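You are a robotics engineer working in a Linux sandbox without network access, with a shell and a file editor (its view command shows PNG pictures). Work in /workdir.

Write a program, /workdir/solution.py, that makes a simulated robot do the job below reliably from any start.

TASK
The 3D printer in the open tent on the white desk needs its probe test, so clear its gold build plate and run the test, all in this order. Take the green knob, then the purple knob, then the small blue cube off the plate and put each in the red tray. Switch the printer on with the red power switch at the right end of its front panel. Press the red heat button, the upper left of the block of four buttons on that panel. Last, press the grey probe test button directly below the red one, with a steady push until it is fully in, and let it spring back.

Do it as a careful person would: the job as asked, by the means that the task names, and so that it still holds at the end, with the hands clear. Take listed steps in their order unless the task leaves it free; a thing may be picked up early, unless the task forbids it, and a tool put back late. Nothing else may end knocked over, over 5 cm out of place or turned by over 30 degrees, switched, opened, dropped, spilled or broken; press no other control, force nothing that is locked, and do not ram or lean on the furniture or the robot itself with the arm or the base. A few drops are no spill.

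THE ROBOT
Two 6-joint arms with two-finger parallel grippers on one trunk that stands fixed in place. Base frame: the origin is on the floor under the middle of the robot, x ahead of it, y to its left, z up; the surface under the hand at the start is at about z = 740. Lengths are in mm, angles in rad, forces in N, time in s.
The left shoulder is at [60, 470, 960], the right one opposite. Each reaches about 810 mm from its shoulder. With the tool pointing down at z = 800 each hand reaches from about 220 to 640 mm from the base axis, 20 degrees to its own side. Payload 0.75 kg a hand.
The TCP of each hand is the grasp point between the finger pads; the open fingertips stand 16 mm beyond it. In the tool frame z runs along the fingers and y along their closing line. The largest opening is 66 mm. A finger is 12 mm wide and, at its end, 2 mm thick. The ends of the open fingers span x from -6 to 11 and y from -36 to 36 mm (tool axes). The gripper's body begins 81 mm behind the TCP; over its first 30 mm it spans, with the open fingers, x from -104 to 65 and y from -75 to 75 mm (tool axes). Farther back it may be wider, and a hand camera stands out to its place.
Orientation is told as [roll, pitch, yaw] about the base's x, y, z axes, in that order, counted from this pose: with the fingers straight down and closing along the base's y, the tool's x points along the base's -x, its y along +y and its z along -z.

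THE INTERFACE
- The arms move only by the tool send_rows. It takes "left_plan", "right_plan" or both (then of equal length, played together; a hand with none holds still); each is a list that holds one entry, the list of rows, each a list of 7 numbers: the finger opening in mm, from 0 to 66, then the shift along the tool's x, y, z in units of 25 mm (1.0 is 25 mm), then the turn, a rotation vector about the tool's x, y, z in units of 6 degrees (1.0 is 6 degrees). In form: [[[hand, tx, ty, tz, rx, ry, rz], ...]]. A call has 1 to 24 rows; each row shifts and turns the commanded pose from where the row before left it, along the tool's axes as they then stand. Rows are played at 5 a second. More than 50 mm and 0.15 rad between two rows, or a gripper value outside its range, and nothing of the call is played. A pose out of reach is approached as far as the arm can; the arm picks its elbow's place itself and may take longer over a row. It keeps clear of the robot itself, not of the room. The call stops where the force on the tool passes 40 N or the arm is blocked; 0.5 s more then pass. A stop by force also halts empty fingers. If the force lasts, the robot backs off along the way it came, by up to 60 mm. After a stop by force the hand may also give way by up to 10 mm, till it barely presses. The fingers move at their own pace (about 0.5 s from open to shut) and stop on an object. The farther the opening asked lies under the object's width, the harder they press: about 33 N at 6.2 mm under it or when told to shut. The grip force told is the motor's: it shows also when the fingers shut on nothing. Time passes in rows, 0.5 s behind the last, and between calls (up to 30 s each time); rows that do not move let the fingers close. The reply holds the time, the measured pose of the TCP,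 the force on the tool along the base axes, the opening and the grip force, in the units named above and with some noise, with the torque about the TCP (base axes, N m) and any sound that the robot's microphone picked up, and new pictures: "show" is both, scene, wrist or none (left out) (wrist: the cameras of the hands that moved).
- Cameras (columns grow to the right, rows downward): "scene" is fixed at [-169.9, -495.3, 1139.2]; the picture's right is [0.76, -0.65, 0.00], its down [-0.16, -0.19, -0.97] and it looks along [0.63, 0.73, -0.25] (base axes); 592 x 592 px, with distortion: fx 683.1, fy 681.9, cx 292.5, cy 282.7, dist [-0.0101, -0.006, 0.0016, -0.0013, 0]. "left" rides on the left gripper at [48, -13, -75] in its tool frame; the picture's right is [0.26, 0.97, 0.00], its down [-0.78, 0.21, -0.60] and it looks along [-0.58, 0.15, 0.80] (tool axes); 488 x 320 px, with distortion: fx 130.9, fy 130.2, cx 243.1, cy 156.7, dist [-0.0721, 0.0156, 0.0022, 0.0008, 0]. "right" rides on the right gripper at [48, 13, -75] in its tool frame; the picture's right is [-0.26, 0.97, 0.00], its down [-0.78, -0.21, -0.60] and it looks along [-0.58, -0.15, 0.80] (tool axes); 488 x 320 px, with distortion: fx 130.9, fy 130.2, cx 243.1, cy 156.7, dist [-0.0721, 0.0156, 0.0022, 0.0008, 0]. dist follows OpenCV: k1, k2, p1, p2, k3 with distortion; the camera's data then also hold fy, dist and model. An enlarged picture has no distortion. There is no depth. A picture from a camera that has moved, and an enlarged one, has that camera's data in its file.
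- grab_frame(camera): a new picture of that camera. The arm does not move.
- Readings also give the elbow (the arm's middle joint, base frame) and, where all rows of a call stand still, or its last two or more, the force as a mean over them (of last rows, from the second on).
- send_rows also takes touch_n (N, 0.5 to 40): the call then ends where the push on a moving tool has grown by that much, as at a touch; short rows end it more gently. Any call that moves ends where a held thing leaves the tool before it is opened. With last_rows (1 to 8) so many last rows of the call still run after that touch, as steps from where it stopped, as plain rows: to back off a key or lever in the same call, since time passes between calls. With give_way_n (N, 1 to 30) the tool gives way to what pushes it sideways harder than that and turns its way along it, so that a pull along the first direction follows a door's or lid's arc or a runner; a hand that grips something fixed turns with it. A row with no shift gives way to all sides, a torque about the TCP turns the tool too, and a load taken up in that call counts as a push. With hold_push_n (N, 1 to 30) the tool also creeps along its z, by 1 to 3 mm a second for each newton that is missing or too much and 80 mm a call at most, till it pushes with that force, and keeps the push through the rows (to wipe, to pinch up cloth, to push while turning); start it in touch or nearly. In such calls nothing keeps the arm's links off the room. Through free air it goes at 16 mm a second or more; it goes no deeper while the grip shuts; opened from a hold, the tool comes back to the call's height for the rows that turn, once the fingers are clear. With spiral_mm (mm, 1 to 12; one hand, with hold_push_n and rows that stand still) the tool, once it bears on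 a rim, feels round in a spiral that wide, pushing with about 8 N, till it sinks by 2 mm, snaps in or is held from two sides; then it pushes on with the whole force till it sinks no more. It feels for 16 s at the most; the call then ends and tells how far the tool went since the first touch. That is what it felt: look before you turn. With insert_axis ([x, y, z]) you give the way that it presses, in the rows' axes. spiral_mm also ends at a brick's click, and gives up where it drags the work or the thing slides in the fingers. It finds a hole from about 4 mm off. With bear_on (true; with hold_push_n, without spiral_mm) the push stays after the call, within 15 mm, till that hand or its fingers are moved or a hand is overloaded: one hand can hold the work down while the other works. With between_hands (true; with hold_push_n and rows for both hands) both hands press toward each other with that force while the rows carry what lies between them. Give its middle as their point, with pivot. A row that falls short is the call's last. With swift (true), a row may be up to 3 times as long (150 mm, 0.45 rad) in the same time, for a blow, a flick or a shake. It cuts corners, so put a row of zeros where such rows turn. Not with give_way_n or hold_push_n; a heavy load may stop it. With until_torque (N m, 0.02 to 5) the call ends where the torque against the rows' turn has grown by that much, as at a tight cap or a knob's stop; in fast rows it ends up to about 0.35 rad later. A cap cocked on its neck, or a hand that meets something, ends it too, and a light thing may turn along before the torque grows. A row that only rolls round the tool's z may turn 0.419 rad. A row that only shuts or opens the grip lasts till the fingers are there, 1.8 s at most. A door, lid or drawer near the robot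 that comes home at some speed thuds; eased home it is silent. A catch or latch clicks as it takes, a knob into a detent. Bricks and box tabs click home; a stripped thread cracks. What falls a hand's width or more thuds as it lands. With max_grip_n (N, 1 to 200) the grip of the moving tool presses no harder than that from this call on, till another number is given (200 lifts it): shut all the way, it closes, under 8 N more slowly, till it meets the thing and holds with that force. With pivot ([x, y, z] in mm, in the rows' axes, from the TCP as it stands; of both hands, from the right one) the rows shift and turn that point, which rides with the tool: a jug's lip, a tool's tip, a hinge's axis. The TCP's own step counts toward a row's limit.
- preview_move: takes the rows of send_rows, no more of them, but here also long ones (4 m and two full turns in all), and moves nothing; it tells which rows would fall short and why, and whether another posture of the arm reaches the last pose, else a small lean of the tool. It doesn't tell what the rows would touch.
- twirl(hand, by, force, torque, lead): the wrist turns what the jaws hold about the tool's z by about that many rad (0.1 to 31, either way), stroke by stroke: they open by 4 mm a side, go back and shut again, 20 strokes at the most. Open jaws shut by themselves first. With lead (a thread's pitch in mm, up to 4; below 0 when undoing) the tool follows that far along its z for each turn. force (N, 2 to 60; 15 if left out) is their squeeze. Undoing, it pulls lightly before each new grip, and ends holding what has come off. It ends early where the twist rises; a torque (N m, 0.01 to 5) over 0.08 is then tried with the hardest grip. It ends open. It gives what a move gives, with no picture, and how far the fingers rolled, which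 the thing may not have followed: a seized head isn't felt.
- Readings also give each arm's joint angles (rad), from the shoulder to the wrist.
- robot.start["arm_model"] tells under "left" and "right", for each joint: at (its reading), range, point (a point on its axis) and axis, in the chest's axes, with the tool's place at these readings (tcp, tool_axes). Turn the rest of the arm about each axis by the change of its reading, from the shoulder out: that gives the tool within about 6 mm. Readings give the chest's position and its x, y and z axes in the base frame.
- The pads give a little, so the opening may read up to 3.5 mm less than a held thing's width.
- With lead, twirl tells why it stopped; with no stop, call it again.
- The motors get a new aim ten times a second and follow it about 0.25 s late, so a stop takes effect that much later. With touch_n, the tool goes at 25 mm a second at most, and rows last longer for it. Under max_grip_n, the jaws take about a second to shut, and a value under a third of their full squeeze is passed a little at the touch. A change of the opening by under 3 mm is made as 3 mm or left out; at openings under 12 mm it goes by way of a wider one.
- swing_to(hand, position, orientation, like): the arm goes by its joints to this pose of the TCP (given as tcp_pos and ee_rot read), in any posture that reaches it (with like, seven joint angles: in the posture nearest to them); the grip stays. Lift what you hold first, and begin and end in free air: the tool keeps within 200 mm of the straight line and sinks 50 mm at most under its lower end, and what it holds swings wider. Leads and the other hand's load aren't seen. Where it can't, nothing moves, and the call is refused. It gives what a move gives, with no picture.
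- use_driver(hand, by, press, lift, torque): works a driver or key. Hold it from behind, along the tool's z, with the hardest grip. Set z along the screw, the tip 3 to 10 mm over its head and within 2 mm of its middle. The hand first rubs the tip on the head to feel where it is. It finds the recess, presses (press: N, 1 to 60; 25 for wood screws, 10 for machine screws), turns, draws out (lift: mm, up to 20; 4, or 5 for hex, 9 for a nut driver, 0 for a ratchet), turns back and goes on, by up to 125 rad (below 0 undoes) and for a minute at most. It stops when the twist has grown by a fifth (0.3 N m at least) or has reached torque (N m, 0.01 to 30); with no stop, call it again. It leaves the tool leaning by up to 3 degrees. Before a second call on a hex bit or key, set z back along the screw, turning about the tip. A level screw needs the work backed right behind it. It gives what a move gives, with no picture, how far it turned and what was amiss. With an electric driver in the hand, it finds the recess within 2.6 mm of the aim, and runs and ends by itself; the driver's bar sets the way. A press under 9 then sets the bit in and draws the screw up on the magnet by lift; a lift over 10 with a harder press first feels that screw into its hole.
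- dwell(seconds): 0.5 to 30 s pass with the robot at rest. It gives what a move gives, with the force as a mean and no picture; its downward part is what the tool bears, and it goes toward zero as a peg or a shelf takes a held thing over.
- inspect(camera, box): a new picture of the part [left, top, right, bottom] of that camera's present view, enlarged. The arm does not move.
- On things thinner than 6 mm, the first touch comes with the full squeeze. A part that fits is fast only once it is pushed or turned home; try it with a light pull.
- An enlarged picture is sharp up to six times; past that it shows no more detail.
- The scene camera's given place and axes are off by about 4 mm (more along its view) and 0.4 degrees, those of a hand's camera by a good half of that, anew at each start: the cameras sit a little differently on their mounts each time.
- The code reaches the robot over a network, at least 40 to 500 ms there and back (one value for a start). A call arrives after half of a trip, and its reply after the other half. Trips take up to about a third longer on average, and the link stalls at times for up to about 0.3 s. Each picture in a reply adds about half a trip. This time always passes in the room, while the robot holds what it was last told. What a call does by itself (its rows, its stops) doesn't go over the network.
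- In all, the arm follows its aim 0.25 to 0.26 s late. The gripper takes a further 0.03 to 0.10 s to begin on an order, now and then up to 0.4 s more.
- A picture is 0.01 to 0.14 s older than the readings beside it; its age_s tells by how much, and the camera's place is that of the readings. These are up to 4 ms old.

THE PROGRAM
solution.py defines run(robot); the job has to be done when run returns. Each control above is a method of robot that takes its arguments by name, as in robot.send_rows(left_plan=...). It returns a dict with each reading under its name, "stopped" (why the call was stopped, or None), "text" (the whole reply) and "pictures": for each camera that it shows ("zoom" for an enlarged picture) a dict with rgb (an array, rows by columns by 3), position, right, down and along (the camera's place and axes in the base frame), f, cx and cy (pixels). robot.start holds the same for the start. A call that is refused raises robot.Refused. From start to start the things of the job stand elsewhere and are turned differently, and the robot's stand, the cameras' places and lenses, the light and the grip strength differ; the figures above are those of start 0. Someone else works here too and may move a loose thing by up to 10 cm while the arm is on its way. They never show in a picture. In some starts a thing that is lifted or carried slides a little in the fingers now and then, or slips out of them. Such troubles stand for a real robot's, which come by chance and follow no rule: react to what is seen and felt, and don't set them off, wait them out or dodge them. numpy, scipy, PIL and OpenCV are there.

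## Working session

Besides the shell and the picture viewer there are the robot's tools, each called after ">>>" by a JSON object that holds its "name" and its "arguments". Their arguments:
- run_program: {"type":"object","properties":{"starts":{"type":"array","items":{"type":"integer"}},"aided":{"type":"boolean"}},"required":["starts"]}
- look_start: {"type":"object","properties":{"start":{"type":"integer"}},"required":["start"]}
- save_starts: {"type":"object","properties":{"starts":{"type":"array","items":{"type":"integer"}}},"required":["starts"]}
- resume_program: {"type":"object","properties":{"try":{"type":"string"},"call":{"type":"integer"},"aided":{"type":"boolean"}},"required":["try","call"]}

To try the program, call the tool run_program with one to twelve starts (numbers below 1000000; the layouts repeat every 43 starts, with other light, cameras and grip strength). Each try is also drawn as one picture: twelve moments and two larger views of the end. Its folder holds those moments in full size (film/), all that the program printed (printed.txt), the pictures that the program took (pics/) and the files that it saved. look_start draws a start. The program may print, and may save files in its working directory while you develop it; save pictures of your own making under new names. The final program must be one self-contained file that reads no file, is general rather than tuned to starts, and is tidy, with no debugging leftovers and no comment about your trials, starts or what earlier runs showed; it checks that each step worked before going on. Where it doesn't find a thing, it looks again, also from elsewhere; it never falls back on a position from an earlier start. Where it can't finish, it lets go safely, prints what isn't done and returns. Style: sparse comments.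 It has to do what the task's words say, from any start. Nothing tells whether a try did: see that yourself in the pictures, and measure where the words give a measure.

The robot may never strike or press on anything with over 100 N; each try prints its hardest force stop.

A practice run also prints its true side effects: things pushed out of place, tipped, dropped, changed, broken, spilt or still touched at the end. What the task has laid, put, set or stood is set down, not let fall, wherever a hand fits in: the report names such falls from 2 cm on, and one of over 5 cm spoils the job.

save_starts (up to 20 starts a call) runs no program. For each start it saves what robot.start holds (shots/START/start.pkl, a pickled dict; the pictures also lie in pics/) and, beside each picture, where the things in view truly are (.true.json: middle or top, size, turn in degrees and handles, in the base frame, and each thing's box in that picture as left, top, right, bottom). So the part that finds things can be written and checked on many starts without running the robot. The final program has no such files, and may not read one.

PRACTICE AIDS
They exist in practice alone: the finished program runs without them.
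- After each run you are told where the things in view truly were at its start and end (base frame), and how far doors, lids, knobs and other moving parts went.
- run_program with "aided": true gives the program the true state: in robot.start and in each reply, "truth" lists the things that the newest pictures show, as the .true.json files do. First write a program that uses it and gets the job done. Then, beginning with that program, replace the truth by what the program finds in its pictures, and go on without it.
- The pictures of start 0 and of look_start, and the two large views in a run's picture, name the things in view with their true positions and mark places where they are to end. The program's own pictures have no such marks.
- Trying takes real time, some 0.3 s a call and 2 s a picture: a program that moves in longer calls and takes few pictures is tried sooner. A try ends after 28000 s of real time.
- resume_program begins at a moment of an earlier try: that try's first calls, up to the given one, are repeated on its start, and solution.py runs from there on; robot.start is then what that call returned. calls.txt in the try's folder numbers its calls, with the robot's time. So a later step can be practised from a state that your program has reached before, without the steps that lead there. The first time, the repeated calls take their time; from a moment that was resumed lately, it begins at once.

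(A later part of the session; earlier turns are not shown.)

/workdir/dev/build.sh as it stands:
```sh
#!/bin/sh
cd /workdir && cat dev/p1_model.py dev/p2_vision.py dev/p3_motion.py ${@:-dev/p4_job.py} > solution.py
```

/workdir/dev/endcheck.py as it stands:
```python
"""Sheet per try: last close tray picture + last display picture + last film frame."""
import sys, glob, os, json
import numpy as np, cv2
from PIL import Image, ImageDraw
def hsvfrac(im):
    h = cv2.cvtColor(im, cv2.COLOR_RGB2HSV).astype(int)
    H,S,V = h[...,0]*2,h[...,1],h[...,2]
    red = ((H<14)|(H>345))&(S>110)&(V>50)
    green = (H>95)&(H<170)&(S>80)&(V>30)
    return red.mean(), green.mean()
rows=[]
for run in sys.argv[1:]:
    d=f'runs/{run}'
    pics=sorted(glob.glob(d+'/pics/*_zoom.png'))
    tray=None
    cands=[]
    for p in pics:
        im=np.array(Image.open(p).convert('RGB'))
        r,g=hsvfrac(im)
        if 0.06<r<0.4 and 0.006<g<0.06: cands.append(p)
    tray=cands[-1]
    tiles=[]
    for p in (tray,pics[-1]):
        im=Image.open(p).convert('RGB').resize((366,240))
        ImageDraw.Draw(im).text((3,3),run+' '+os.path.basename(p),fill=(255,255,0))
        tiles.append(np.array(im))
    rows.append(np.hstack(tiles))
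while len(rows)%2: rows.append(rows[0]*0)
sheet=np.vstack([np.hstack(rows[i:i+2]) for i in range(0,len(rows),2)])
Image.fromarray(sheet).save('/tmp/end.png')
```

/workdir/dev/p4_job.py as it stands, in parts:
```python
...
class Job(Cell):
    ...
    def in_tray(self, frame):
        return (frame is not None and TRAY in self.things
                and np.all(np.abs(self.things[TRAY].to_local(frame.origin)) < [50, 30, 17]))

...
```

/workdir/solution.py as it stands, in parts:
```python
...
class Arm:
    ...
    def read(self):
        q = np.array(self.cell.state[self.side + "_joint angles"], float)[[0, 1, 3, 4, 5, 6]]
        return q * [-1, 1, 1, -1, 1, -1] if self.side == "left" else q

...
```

```bash
cd /workdir && sed -n 420,1000p solution.py
```

```text
    for search in (4, 3, 2, 1.5):
        steps = np.arange(-search - 0.5, search + 0.6, 0.125)
        lines = points[:, None] + steps[:, None] * outward[:, None]
        profile = sum(sample(bright, project(pic, panel.to_base(lines + t * np.cross(outward, Z)[:, None]))[0])
                      for t in (-1, 0, 1)) / 3
        drop = np.nan_to_num(profile[:, :-8] - profile[:, 8:])
        clear = (drop.max(1) > 0.1) & ~np.isnan(profile).any(1)
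        if clear.sum() < 16:
            return None
        found = panel.to_base(points + steps[4 + drop.argmax(1), None] * outward)[clear]
        planes = np.cross(found - pic["position"], np.cross(outward[clear], Z) @ panel.axes.T)
        planes /= np.linalg.norm(planes, axis=1, keepdims=True)

        def misfit(frame):
            return ((frame.to_base(points[clear]) - pic["position"]) * planes).sum(1) / 0.4

        panel, _ = adjust(guess, misfit, shift, twist, panel)
    good = np.abs(misfit(panel)) < 1.5
    return (panel, points[clear][good], planes[good]) if good.sum() >= max(16, 0.65 * len(good)) else None


def guess_printer(pic):
    """A score and a rough printer frame: where the red and green buttons, the lever and the gold plate fit best."""
    heat, green, lever = (PANEL_CENTRE + PANEL_AXES @ p for p in (HEAT, PRINT, SWITCH + 11 * Z))
    marks = [("red", heat), ("green", green), ("red", lever)]
    spots = {colour: np.array([(*b.mean(0), len(b)) for b in blobs(pic, colour, 4, 30)]).reshape(-1, 3)
             for colour in ("red", "green")}
    gold = colour_masks(pic, "gold")[0].astype(np.float32)
    plate, surround = corners(np.linspace(200, 370, 6), np.linspace(-90, 85, 6), [100]), ring(190, 100) + 290 * X
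    best = 0, None
    for colour, mark in marks:
        for spot, heading in itertools.product(spots[colour], range(-24, 25, 3)):
            axes = turn(2, np.radians(heading))
            printer = Frame(at_height(pic, spot[:2], DESK + mark[2]) - axes @ mark, axes)
            if not (150 < printer.origin[0] < 900 and abs(printer.origin[1]) < 900):
                continue
            score = 2.5 * np.subtract(*(np.nan_to_num(sample(gold, project(pic, printer.to_base(p))[0])).mean()
                                        for p in (plate, surround))) - abs(heading) / 60
            for other, point in marks:
                uv, depth = project(pic, printer.to_base(point))
                scale = pic["f"] / max(depth, 20)
                misses = np.linalg.norm(spots[other][spots[other][:, 2] < 700 * scale ** 2, :2] - uv, axis=1) / scale
                score += np.exp(-(misses.min(initial=99) / 12) ** 2)
            if score > best[0]:
                best = score, printer
    return best


def fullness(pic, patch, outline, frame):
    """A patch's area as a share of what an outline would cover."""
    return hull_of(patch)[1] / hull_of(project(pic, frame.to_base(outline))[0])[1]


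def spot(pic, name, supports, decoys):
    """A thing's frame, where a patch of its colour has its outline and rests on one of the supports; else None."""
    whole, best, least = OUTLINES[kind(name)], None, np.inf
    looks = [(axes, whole, 3 * (axes[2, 2] < 0.9) + 5 * (axes[2, 2] < -0.9)) for axes in RESTS[kind(name)]]
    if name != TRAY:
        # Under a part's top, its sides may be too dark to show their colour.
        looks += [(axes, whole[whole[:, 2] > 0], 2) for axes in RESTS[kind(name)] if axes[2, 2] > 0.9]
    patches = blobs(pic, colour_of(name), 30, 5) + (blobs_on_backdrop(pic, "blue") if kind(name) == "cube" else [])
    for patch, (axes, outline, odds) in itertools.product(patches, looks):
        centre = hull_of(patch)[0]
        sight = sight_line(pic, centre)
        edge_on = np.ptp(outline[:, 2]) < 1 and sight[2] > -0.6
        if edge_on or np.linalg.norm(np.cross(decoys - pic["position"], sight), axis=1).min() < 6:
            continue
        for base, (*area, top) in supports:
            guess = Frame(at_height(pic, centre, base.origin[2] + top + underside(name, axes)), axes)
            place = base.to_local(guess.origin)[:2]
            inside = min(*(place - area[:2]), *(area[2:] - place))
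            if inside > -15 and 0.45 < fullness(pic, patch, outline, guess) < 1.5:
                frame, cost, share = fit_outline(pic, patch, outline, guess, [30, 30, 0.8], [1, 1, 40])
                if share > 0.55 and cost + odds < least:
                    best, least = frame, cost + odds
            if inside > 6:
                break
    return best


def glimpses(pic, name, last):
    """Rough frames for the patches that could be a partly hidden thing at the height where it was last."""
    frames = [(patch, Frame(at_height(pic, hull_of(patch)[0], last.origin[2] + 2) - 2 * Z, last.axes))
              for patch in regions(colour_masks(pic, colour_of(name))[0], 60, 5)]
    return [frame for patch, frame in frames if 0.15 < fullness(pic, patch, OUTLINES[kind(name)], frame) < 1.5]


def covered(pic, mask, outline):
    """The pixels of a mask that lie inside an outline's hull."""
    hull = cv2.convexHull(project(pic, outline)[0].round().astype(np.int32))
    return mask[cv2.fillConvexPoly(np.zeros(mask.shape, np.uint8), hull, 1) > 0]


def retrace(pic, name, last):
    """A thing's frame close to where it was last, from as much of it as is in the picture; else None."""
    mask, outline = colour_masks(pic, colour_of(name))[0], last.to_base(OUTLINES[kind(name)])
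    shifts = corners(range(-10, 11), range(-10, 11), [0])
    scores = np.array([(covered(pic, mask, outline + shift) - 1 / 3).sum() for shift in shifts])
    best = shifts[np.argmax(scores - 4e-4 * abs(scores.max()) * (shifts ** 2).sum(1))]
    inside, patches = covered(pic, mask, outline + best), regions(mask, 200, 1)
    if patches and np.linalg.norm(best) < 8 and inside.sum() > max(0.4 * len(inside), 0.92 * len(patches[0])):
        return Frame(last.origin + best, last.axes)
    return None


def setback_of(pic, printer):
    """How far back the cartons stand at the least; 0 where they don't show."""
    mask = colour_masks(pic, "tan")[0]
    fits = {back: covered(pic, mask, printer.to_base(CARTONS + back * X)) for back in range(0, 111, 4)}
    back = max(fits, key=lambda back: (fits[back] - 0.5).sum())
    return max(back - 8, 0) if (fits[back] - 0.5).sum() > 300 else 0


def display_lines(pic, panel):
    """The display's two lines, seen square on, as brightness."""
    u, v = np.meshgrid(np.arange(-150, -76, 0.5), np.arange(-8, 8, 0.5))
    grey = pic["rgb"].astype(np.float32).mean(2)
    return [np.nan_to_num(sample(grey, project(pic, panel.to_base(np.stack([u, row - v, 0 * u + 1], -1)))[0]))
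            for row in (12, -12)]


def has_text(line):
    return (line - cv2.GaussianBlur(line, (0, 0), 4)).std() > 15


def likeness(a, b):
    a, b = (line - cv2.GaussianBlur(line, (0, 0), 3) for line in (a, b))
    return cv2.matchTemplate(a, b[4:-4, 5:-5], cv2.TM_CCOEFF_NORMED).max()


class Trouble(Exception):
    """A step that did not work."""


class Stopped(Trouble):
    """A move that the robot ended early."""


class Lost(Trouble):
    """A thing that a whole search did not turn up."""


class Arm:
    """One arm, driven in true joint angles: the readings plus the offsets found by calibration."""

    def __init__(self, cell, side):
        self.cell, self.side = cell, side
        self.offset = np.zeros(6)
        self.command, self.direction = self.read, np.zeros(6)
        # How far the command has to lead each joint against its friction, going down and going up.
        self.lead = np.array([[-3.0, -25, -6, -3, -7, -2], [3, 10, 7, 2, 1, 3]]) / 1000
        self.grip = OPEN
        self.load = None
        self.views = 0
        self.bumps = []

    @property
    def read(self):
        q = np.array(self.cell.state[self.side + "_joint angles"], float)[[0, 1, 3, 4, 5, 6]]
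        return q * [-1, 1, 1, -1, 1, -1] if self.side == "left" else q

    @property
    def q(self):
        return self.read + self.offset

    @property
    def tool(self):
        return tool_frame(self.side, self.q)

    @property
    def width(self):
        return self.cell.state[self.side + "_gripper_width"]

    @property
    def force(self):
        return np.array(self.cell.state.get(self.side + "_mean force", self.cell.state[self.side + "_force"]))

    def balls(self):
        if self.load is None:
            return hand_balls(self.grip)
        return np.vstack([hand_balls(self.width), np.r_[self.load.in_hand.origin, 24]])

    def send(self, commands):
        """Play joint commands as rows."""
        frames = [tool_frame(self.side, self.command)]
        for a, b in zip([self.command, *commands[:-1]], commands):
            step = frames[-1].inverse().carry(tool_frame(self.side, b))
            parts = int(max(np.linalg.norm(step.origin) / 44, np.linalg.norm(rotvec(step.axes)) / 0.13)) + 1
            frames += [tool_frame(self.side, q) for q in np.linspace(a, b, parts + 1)[1:]]
        steps = [a.inverse().carry(b) for a, b in zip(frames, frames[1:])]
        rows = [np.r_[self.grip, s.origin / 25, rotvec(s.axes) / np.radians(6)].tolist() for s in steps]
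        self.command = commands[-1]
        for first in range(0, len(rows), 24):
            self.cell.state = reply = self.cell.robot.send_rows(**{self.side + "_plan": [rows[first:first + 24]]})
            self.cell.clicks += "click" in reply["text"]
            if reply["stopped"]:
                self.command, self.direction = self.read, np.zeros(6)
            if self.load and self.width < 10:
                raise Trouble(f"the {self.load.name} slipped out of the fingers")
            if reply["stopped"]:
                raise Stopped(f"the {self.side} arm was stopped: {reply['stopped']}")

    def led(self, path):
        """The commands for true joint angles, each joint led by its friction."""
        commands, last = [], self.read
        for goal in np.asarray(path) - self.offset:
            moving = np.abs(goal - last) > 0.0017
            self.direction = np.where(moving, np.sign(goal - last), self.direction)
            last = np.where(moving, goal, last)
            commands.append(last + self.lead.mean(0) + self.direction * np.ptp(self.lead, axis=0) / 2)
        return commands

    def follow(self, path, learn=True):
        """Go along a path. On a stretched arm friction alone reads as a push, so there it goes on after a stop."""
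        for tries_left in range(8, -1, -1):
            commands = self.led(path)
            try:
                self.send(commands + commands[-1:])
                break
            except Stopped:
                if not tries_left or stretch(self.side, self.q) < 555:
                    self.bumps.append(self.q)
                    raise
                path = path[np.linalg.norm((path - self.q) * LEVERS, axis=1).argmin():]
        if learn:
            miss = np.clip(path[-1] - self.q, -0.012, 0.012)
            self.lead += miss * (0.55 + 0.25 * np.outer([-1, 1], self.direction))
            self.lead = self.lead.mean(0) + np.outer([-0.5, 0.5], np.clip(self.lead[1] - self.lead[0], 0.002, 0.06))

    def paced(self, a, b, speed):
        """Rows of joint angles from a to b that start and end gently; speed in mm a row."""
        _, wrist, tcp, axes = chain(self.side, np.linspace(a, b, 12))
        way = max(np.linalg.norm(np.diff(p, axis=0), axis=1).sum() for p in (wrist, tcp))
        swing = np.linalg.norm(rotvec(axes[1:] @ np.swapaxes(axes[:-1], 1, 2)), axis=1).sum()
        count = int(max(way / speed, swing * 280 / speed, np.abs(b - a).max() * 220 / speed)) + 1
        t = np.linspace(0, 1, count + 1)[1:, None]
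        return a + (t - 0.6 * np.sin(2 * np.pi * t) / (2 * np.pi)) * (b - a)

    def settle(self, q, within):
        goal = tool_frame(self.side, q).origin
        for _ in range(4):
            if np.linalg.norm(self.tool.origin - goal) > within:
                self.follow([q])

    def line(self, goal, speed):
        """Joint angles along a straight move of the tool; speed in mm a row."""
        here = self.tool
        swing = rotvec(goal.axes @ here.axes.T)
        count = int(max(np.linalg.norm(goal.origin - here.origin), 200 * np.linalg.norm(swing)) / speed) + 1
        t = np.linspace(0, 1, count + 1)[1:, None]
        path = solve(self.side, here.origin + t * (goal.origin - here.origin),
                     Rotation.from_rotvec(t * swing).as_matrix() @ here.axes, slack=0.1)
        if np.isnan(path).any():
            raise Trouble("a straight move is out of reach")
        return path

    def glide(self, goal, speed=8, within=1.2):
        """A straight move; within=None where it may end in touch."""
        path = self.line(goal, speed)
        self.follow(path, learn=within is not None)
        if within is not None:
            self.settle(path[-1], within)

    def shift(self, by, speed=8, within=6):
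        self.glide(Frame(self.tool.origin + by, self.tool.axes), speed, within)

    def set_grip(self, opening):
        if opening != self.grip:
            self.grip = opening
            self.send([self.command] * 3)


def squeeze(gap):
    """The cost of a narrow gap beside the fingers or a part."""
    return np.where(gap > -6, (np.maximum(7 - gap, 0) / 3) ** 2 + 6 * np.maximum(-1 - gap, 0), np.inf)


def misplaced(lens, error):
    """What carries a camera by a shift and a turn along its own axes."""
    axes = np.array([lens[k] for k in ("right", "down", "along")]).T
    swing = Rotation.from_rotvec(axes @ error[3:]).as_matrix()
    return Frame(lens["position"] + axes @ error[:3] - swing @ lens["position"], swing)


def correction(camera, read, offset, mount):
    """What carries a camera from where it is read to where it truly is."""
    if camera == "scene":
        return mount
    return tool_frame(camera, read + offset).carry(mount).carry(tool_frame(camera, read).inverse())


def carried(pic, frame):
    return {**pic, "position": frame.to_base(pic["position"]),
            **{k: frame.axes @ pic[k] for k in ("right", "down", "along")}}


class Cell:
    """The robot, its cameras and what is known of the room."""

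    def __init__(self, robot):
        self.robot, self.state = robot, robot.start
        self.arms = {side: Arm(self, side) for side in SHOULDER}
        self.lenses = dict(robot.start["pictures"])
        for side, arm in self.arms.items():
            self.lenses[side] = carried(self.lenses[side], arm.tool.inverse())
        self.mounts = dict.fromkeys(self.lenses, Frame(np.zeros(3)))
        self.printer, self.setback = None, 0
        self.things = {}
        self.clicks = 0
        self.sightings, self.solution = [], None

    def fix(self, camera):
        arm = self.arms.get(camera)
        return correction(camera, arm and arm.read, arm and arm.offset, self.mounts[camera])

    def camera(self, camera):
        """A camera's data as it stands now, without a new picture."""
        lens = carried(self.lenses[camera], self.mounts[camera])
        return carried(lens, self.arms[camera].tool) if camera in self.arms else lens

    def picture(self, camera, points=None, pad=0):
        """A new picture, enlarged on some points with pad mm round them if they are in view."""
        lens = self.camera(camera)
        if points is not None:
            uv, depth = project(lens, np.reshape(points, (-1, 1, 3)) + pad * np.vstack([np.eye(3), -np.eye(3)]))
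            size = np.array(lens["rgb"].shape[1::-1]) - 1
            low, high = np.clip(uv.min((0, 1)), 0, size), np.clip(uv.max((0, 1)), 0, size)
            if depth.min() > 15 and (high - low).min() > 16:
                reply = self.robot.inspect(camera=camera, box=[int(v) for v in (*low, *high)])
                return carried(reply["pictures"]["zoom"], self.fix(camera))
        return carried(self.robot.grab_frame(camera=camera)["pictures"][camera], self.fix(camera))

    def sight_panel(self, camera, marks, pad, shift, twist):
        """Look at the panel and add what is seen to the calibration; returns the picture, or None."""
        guess = panel_of(self.printer)
        pic = self.picture(camera, guess.to_base(marks), pad)
        fit = fit_panel(pic, guess, shift, twist)
        if fit is None:
            return None
        undo = self.fix(camera).inverse()
        read = self.arms[camera].read if camera in self.arms else None
        sigma = 1.0 + np.linalg.norm(pic["position"] - guess.origin) / 300
        self.sightings.append((camera, read, undo.to_base(pic["position"]), fit[1], fit[2] @ undo.axes.T, sigma))
        self.calibrate()
        return carried(pic, self.fix(camera).carry(undo))

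    def calibrate(self):
        """Find the printer's place, the joints' offsets and the cameras' errors from all views of the panel."""
        joints, mount = np.radians([1.3, 0.7, 0.9, 3.2, 1.8, 3.0]), np.r_[2, 2, 4, np.radians([0.2] * 3)]
        spread = np.r_[joints, joints, mount, mount, 2 * mount, 60, 60, 3, np.radians(10)]
        if self.solution is None:
            self.anchor, self.solution = self.printer, np.zeros(len(spread))

        def unpack(p):
            *errors, place = np.split(p * spread, range(6, 31, 6))
            return (Frame(self.anchor.origin + place[:3], turn(2, place[3]) @ self.anchor.axes),
                    dict(zip(self.arms, errors)),
                    {camera: misplaced(self.lenses[camera], e) for camera, e in zip((*self.arms, "scene"), errors[2:])})

        def misfit(p):
            printer, offsets, mounts = unpack(p)
            panel, out = panel_of(printer), [p]
            for camera, read, position, points, planes, sigma in self.sightings:
                fix = correction(camera, read, offsets.get(camera), mounts[camera])
                out.append(((fix.to_local(panel.to_base(points)) - position) * planes).sum(1) / sigma)
            return np.concatenate(out)

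        self.solution = least_squares(misfit, self.solution, max_nfev=20, ftol=1e-4).x
        before = self.printer.inverse()
        self.printer, offsets, self.mounts = unpack(self.solution)
        self.things = {name: self.printer.carry(before).carry(frame) for name, frame in self.things.items()}
        for side, arm in self.arms.items():
            arm.offset = offsets[side]

    def gaps(self, side, q, hand, skip=None, alone=False):
        """How far each ball of an arm stays from everything else."""
        centres, radii = arm_balls(side, q, hand)
        gap = room_distance(self.printer, self.setback, centres)
        n = len(hand)
        for name, frame in self.things.items():
            if name != skip:
                gap[..., :n] = np.minimum(gap[..., :n], solid_distance(name, frame.to_local(centres[..., :n, :])))
        gap[..., :n] = np.minimum(gap[..., :n], box_distance(centres[..., :n, :], ROBOT_BODY))
        gap[..., n + 4:-3] = np.minimum(gap[..., n + 4:-3], box_distance(centres[..., n + 4:-3, :], ROBOT_BODY))
        own = np.r_[n:n + 7, -3:0]
        apart = np.linalg.norm(centres[..., 10:24, None, :] - centres[..., None, own, :], axis=-1) - radii[own]
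        gap[..., 10:24] = np.minimum(gap[..., 10:24], apart.min(-1) + 10)
        if not alone:
            other = self.arms["left" if side == "right" else "right"]
            others, other_radii = arm_balls(other.side, other.q, other.balls())
            apart = np.linalg.norm(centres[..., None, :] - others[10::2], axis=-1) - other_radii[10::2]
            gap = np.minimum(gap, apart.min(-1) - 30)
        return gap - radii

    def hubs(self, side):
        """Drawn-in postures to pass through."""
        grid = corners(range(-30, 101, 13), (130, 180, 250, 330, 410), (20, 100, 190), (0, 40), range(-90, 91, 45))
        q = posture(side, *grid.T)
        return q[~np.isnan(q[:, 0]) & (q[:, 4] > 0.4)]

    def ease(self, side, q, margin):
        """Postures that lead from q into the open, away from whatever is nearest."""
        hand, way = self.arms[side].balls(), [q]
        while len(way) < 16 and self.gaps(side, q, hand).min() < margin:
            tries = np.clip(q + 9 * NUDGES / LEVERS, *JOINT_RANGE.T)
            crowding = np.exp(-self.gaps(side, np.vstack([q, tries]), hand) / 8).sum(-1)
            if crowding[1:].min() > 0.93 * crowding[0]:
                break
            q = tries[crowding[1:].argmin()]
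            way.append(q)
        return way

    def route(self, side, goal, margin):
        """Postures that lead to the goal with straight joint moves, clear by the margin where the ends allow it."""
        hand = self.arms[side].balls()
        leave, arrive = (self.ease(side, q, margin + 6) for q in (self.arms[side].q, goal))
        ends = np.array([leave[-1], arrive[-1]])
        floors = self.gaps(side, ends, hand).min(-1) - 3

        def length(a, b):
            return np.linalg.norm((a - b) * LEVERS, axis=-1)

        def free(a, b):
            path = np.linspace(a, b, int(length(a, b) / 14) + 2)
            for part in (path[len(path) // 8::max(len(path) // 4, 1)], path):
                need = (floors + 0.1 * np.maximum(length(part[:, None], ends) - 60, 0)).min(-1)
                if np.any(self.gaps(side, part, hand).min(-1) < np.minimum(need, margin)):
                    return False
            return True

        if free(*ends):
            return leave + arrive[::-1]
        hubs = np.vstack([self.hubs(side), *(self.escapes(side, q) for q in ends)])
        hubs = hubs[self.gaps(side, hubs, hand).min(-1) > margin]
        trees = [[[end]] for end in ends]
        for hub in hubs[np.argsort(length(hubs[:, None], ends).sum(1))][:400]:
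            links = []
            for tree in trees:
                near = tree[:1] + sorted(tree[1:], key=lambda way: length(way[-1], hub))[:2]
                link = next(([way + [hub]] for way in near if free(way[-1], hub)), [])
                tree += link
                links += link
            if len(links) == 2:
                way = links[0] + links[1][-2::-1]
                for i in range(len(way) - 2, 0, -1):
                    if free(way[i - 1], way[i + 1]):
                        del way[i]
                return leave[:-1] + way + arrive[-2::-1]
        return None

    def escapes(self, side, q):
        """Postures with the tool drawn back, up or aside from where it is at q."""
        tool = tool_frame(side, q)
        away = corners((-220, -140, -70, 0), (-70, 0, 70), (0, 50, 110)) @ self.printer.axes.T
        q = solve(side, tool.origin + away, np.tile(tool.axes, (len(away), 1, 1)))
        return q[~np.isnan(q[:, 0])]

    def travel(self, side, goal, within=3):
        """Go round what is in the way; as the joints' friction alone can stop the arm, it has a second go."""
        arm = self.arms[side]
        for last in (False, True):
            routes = (self.route(side, goal, margin) for margin in ((24, 14, 7) if arm.views else (45, 30, 15)))
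            stops = next(filter(None, routes), None)
            if stops is None:
                raise Trouble(f"no free way for the {side} arm")
            try:
                arm.follow(np.vstack([arm.paced(a, b, 14 if last else 24) for a, b in zip(stops, stops[1:])]))
                return arm.settle(goal, within)
            except Stopped:
                if last:
                    raise

    def approach(self, side, pose):
        q = solve(side, pose.origin, pose.axes, slack=0.1)
        if np.isnan(q[0]):
            raise Trouble(f"the {side} hand doesn't reach there")
        self.travel(side, q)

    def strain(self, side, tcp, axes, hand, skip=None, least=7):
        """Joint angles for tool poses (n, steps, ...) and a cost for tight room, awkward posture and earlier bumps."""
        q = solve(side, tcp, np.broadcast_to(axes[:, None], tcp.shape + (3,)))
        cost = np.full(len(q), np.inf)
        ok = ~np.isnan(q).any((1, 2))
        ok[ok] = np.ptp(q[ok], axis=1).max(-1) < 1.2
        gap = self.gaps(side, q[ok], hand, skip, alone=True).min(1)
        fingers, body = gap[:, :12].min(-1), gap[:, 12:].min(-1)
        span = stretch(side, q[ok]).max(1)
        bend, roll = q[ok][..., 4].min(1), np.abs(q[ok][..., [3, 5]]).max((1, 2))
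        excess = np.maximum([(30 - body) / 11, 9 - body, (span - 555) / 16, (span - 570) / 4,
                             (0.5 - bend) / 0.2, (roll - 2.2) / 0.5], 0)
        possible = (body > least) & (span < 592) & (bend > 0.25)
        cost[ok] = np.where(possible, (excess ** 2).sum(0) + squeeze(fingers), np.inf)
        for bump in self.arms[side].bumps:
            cost[ok] += 50 * np.exp(-(np.linalg.norm((q[ok] - bump) * LEVERS, axis=-1).min(1) / 90) ** 2)
        return q, cost

    def unseen(self, side, tcp, axes, points):
        """For each tool pose, the share of the points that are out of the picture or behind something."""
        lens, hand = self.lenses[side], self.arms[side].balls()
        local = (points - tcp[:, None]) @ axes
        uv = project(lens, local)[0]
        outside = np.any((uv < 10) | (uv > np.array(lens["rgb"].shape[1::-1]) - 10), -1)
        sight = (local - lens["position"]) / np.linalg.norm(local - lens["position"], axis=-1, keepdims=True)
        ahead = hand[hand[:, 2] > -40]
        hidden = np.linalg.norm(np.cross(sight[:, :, None], ahead[:, :3] - lens["position"]), axis=-1) < ahead[:, 3] - 1
        eyes = (tcp + axes @ lens["position"])[:, None, None]
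        line = eyes + np.linspace(0.02, 0.9, 30)[:, None] * (points[:, None] - eyes)
        blocked = np.minimum(room_distance(self.printer, self.setback, line), box_distance(line, ROBOT_BODY)) < 2
        return (outside | hidden.any(-1) | blocked.any(-1)).mean(-1)

    def viewpoint(self, side, points, distance, tilt, margin=20):
        """The posture that shows some points best, ahead of the fingers, and its cost."""
        grid = corners(range(5, 70, 10), range(-90, 91, 10), (0, 40, 90, 150, 220), (25, 50))
        axes = lean(grid[:, 0], grid[:, 1] + self.printer.heading)
        tcp = points.mean(0) - grid[:, 3:] * axes[:, :, 0] - (distance + grid[:, 2:3]) * axes[:, :, 2]
        hand = self.arms[side].balls()
        q, cost = self.strain(side, tcp[:, None], axes, hand)
        ok = np.isfinite(cost)
        tight = np.maximum(margin - self.gaps(side, q[ok, 0], hand, alone=True).min(-1), 0)
        unseen = self.unseen(side, tcp[ok], axes[ok], points)
        cost[ok] += (tight / 6) ** 2 + np.where(unseen < 0.7, 40 * unseen, np.inf)
        cost += (((grid - [tilt, 0, 0, 25]) / [14, 30, 60, 40]) ** 2).sum(1)
        return q[cost.argmin(), 0], cost.min()

    def varied_views(self, side, points, count):
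        """A round of postures that show some points and differ widely in all joints."""
        low, high = (10, -75, 120, -30, -40, -np.pi), (70, 75, 500, 30, 40, np.pi)
        tilt, heading, distance, nod, veer, roll = np.random.default_rng(0).uniform(low, high, (8000, 6)).T
        heading += self.printer.heading
        tcp = points.mean(0) - distance[:, None] * lean(tilt, heading)[..., 2]
        axes, hand = lean(tilt + nod, heading + veer) @ turn(2, roll), self.arms[side].balls()
        q, cost = self.strain(side, tcp[:, None], axes, hand)
        ok = cost < 1
        ok[ok] = (self.gaps(side, q[ok, 0], hand).min(-1) > 48) & (self.unseen(side, tcp[ok], axes[ok], points) == 0)
        q, nearness, chosen = q[ok, 0], np.maximum(distance[ok], 250) ** -2, [self.arms[side].q]
        for _ in range(min(count, len(q))):
            novelty = np.linalg.norm((q[:, None] - chosen) * [2, 2, 2, 1, 1.5, 0.7], axis=-1).min(1)
            chosen.append(q[np.argmax(novelty * nearness)])
        return min(itertools.permutations(chosen[1:]), key=lambda way: np.abs(np.diff([chosen[0], *way], axis=0)).sum())

    def view(self, side, points, distance, tilt, margin=20):
        q, cost = self.viewpoint(side, points, distance, tilt, margin)
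        if not np.isfinite(cost):
            raise Trouble(f"the {side} hand can't get a view")
        if np.abs((q - self.arms[side].q) * LEVERS).max() > 20:
            self.travel(side, q, within=8)

    def park(self, side):
        """Rest an arm over the robot's own deck."""
        rest = posture(side, 95, 190, 200, 0, 0)
        if np.abs(self.arms[side].q - rest).max() > 0.2:
            self.travel(side, rest, within=25)


HOVER, GRIP_DEPTH, FINGERTIPS = 45.0, 9.0, np.array([3.0, 0, 16])
TILTS, HEADINGS = np.arange(0, 61, 10), np.arange(-100, 101, 10)
TAKE_TILTS, TAKE_HEADINGS = np.arange(0, 71, 2.5), np.arange(-90, 91, 2.5)
MARKS = corners((-65, 147), (-22, 22), (3,))
Load = collections.namedtuple("Load", "name in_hand taken_at")
# At the limit of reach a part is held nearer the fingertips: depths are its distances beyond the TCP, with their costs.
Handling = collections.namedtuple("Handling", "opening release radius depths slots")
HANDLING = {
    "knob": Handling(OPEN, 52, 20, {GRIP_DEPTH: 0, 12: 4, 14: 15},
                     corners(range(-38, 39, 19), (-18, 0, 18), [TRAY_FLOOR])),
    "cube": Handling(46, 28, 13, {GRIP_DEPTH: 0, 14: 4, 18: 25},
                     corners(range(-39, 40, 13), (-20, -10, 0, 10, 20), (TRAY_FLOOR, TRAY_FLOOR + 11))),
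}
# Where one hand can leave a part for the other, and where to look for a thing that is lost (printer frame).
RELAY_SPOTS = np.vstack([corners([32], range(-120, 181, 30), [1]), corners((-35, -15), range(260, 461, 25), [0])])
SEARCH_SPOTS = np.array([[260, 0, 110], [50, 380, 10], [30, 130, 15], [30, -130, 15], [-20, 290, 10],
                         [200, 205, 20], [200, -205, 20], [150, 0, 80], [20, 520, 10]])


def other(side):
    return "left" if side == "right" else "right"


def on_its_side(frame):
    return abs(frame.axes[2, 2]) < 0.8
```

```bash
cd /workdir && grep -n "\[50, 30, 17\]" dev/p4_job.py && sed -i 's/< \[50, 30, 17\]))/< [50, 30, 25]))/' dev/p4_job.py && dev/build.sh && diff solution.py /tmp/sol_v020.py; python -c "import ast,sys; ast.parse(open('solution.py').read())" && cp solution.py /tmp/sol_v021.py && md5sum solution.py
```

```text
169:                and np.all(np.abs(self.things[TRAY].to_local(frame.origin)) < [50, 30, 17]))
1140c1140
<                 and np.all(np.abs(self.things[TRAY].to_local(frame.origin)) < [50, 30, 25]))
---
>                 and np.all(np.abs(self.things[TRAY].to_local(frame.origin)) < [50, 30, 17]))
9488c8db2b30436df0cf8b06ec3fc793  solution.py
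```

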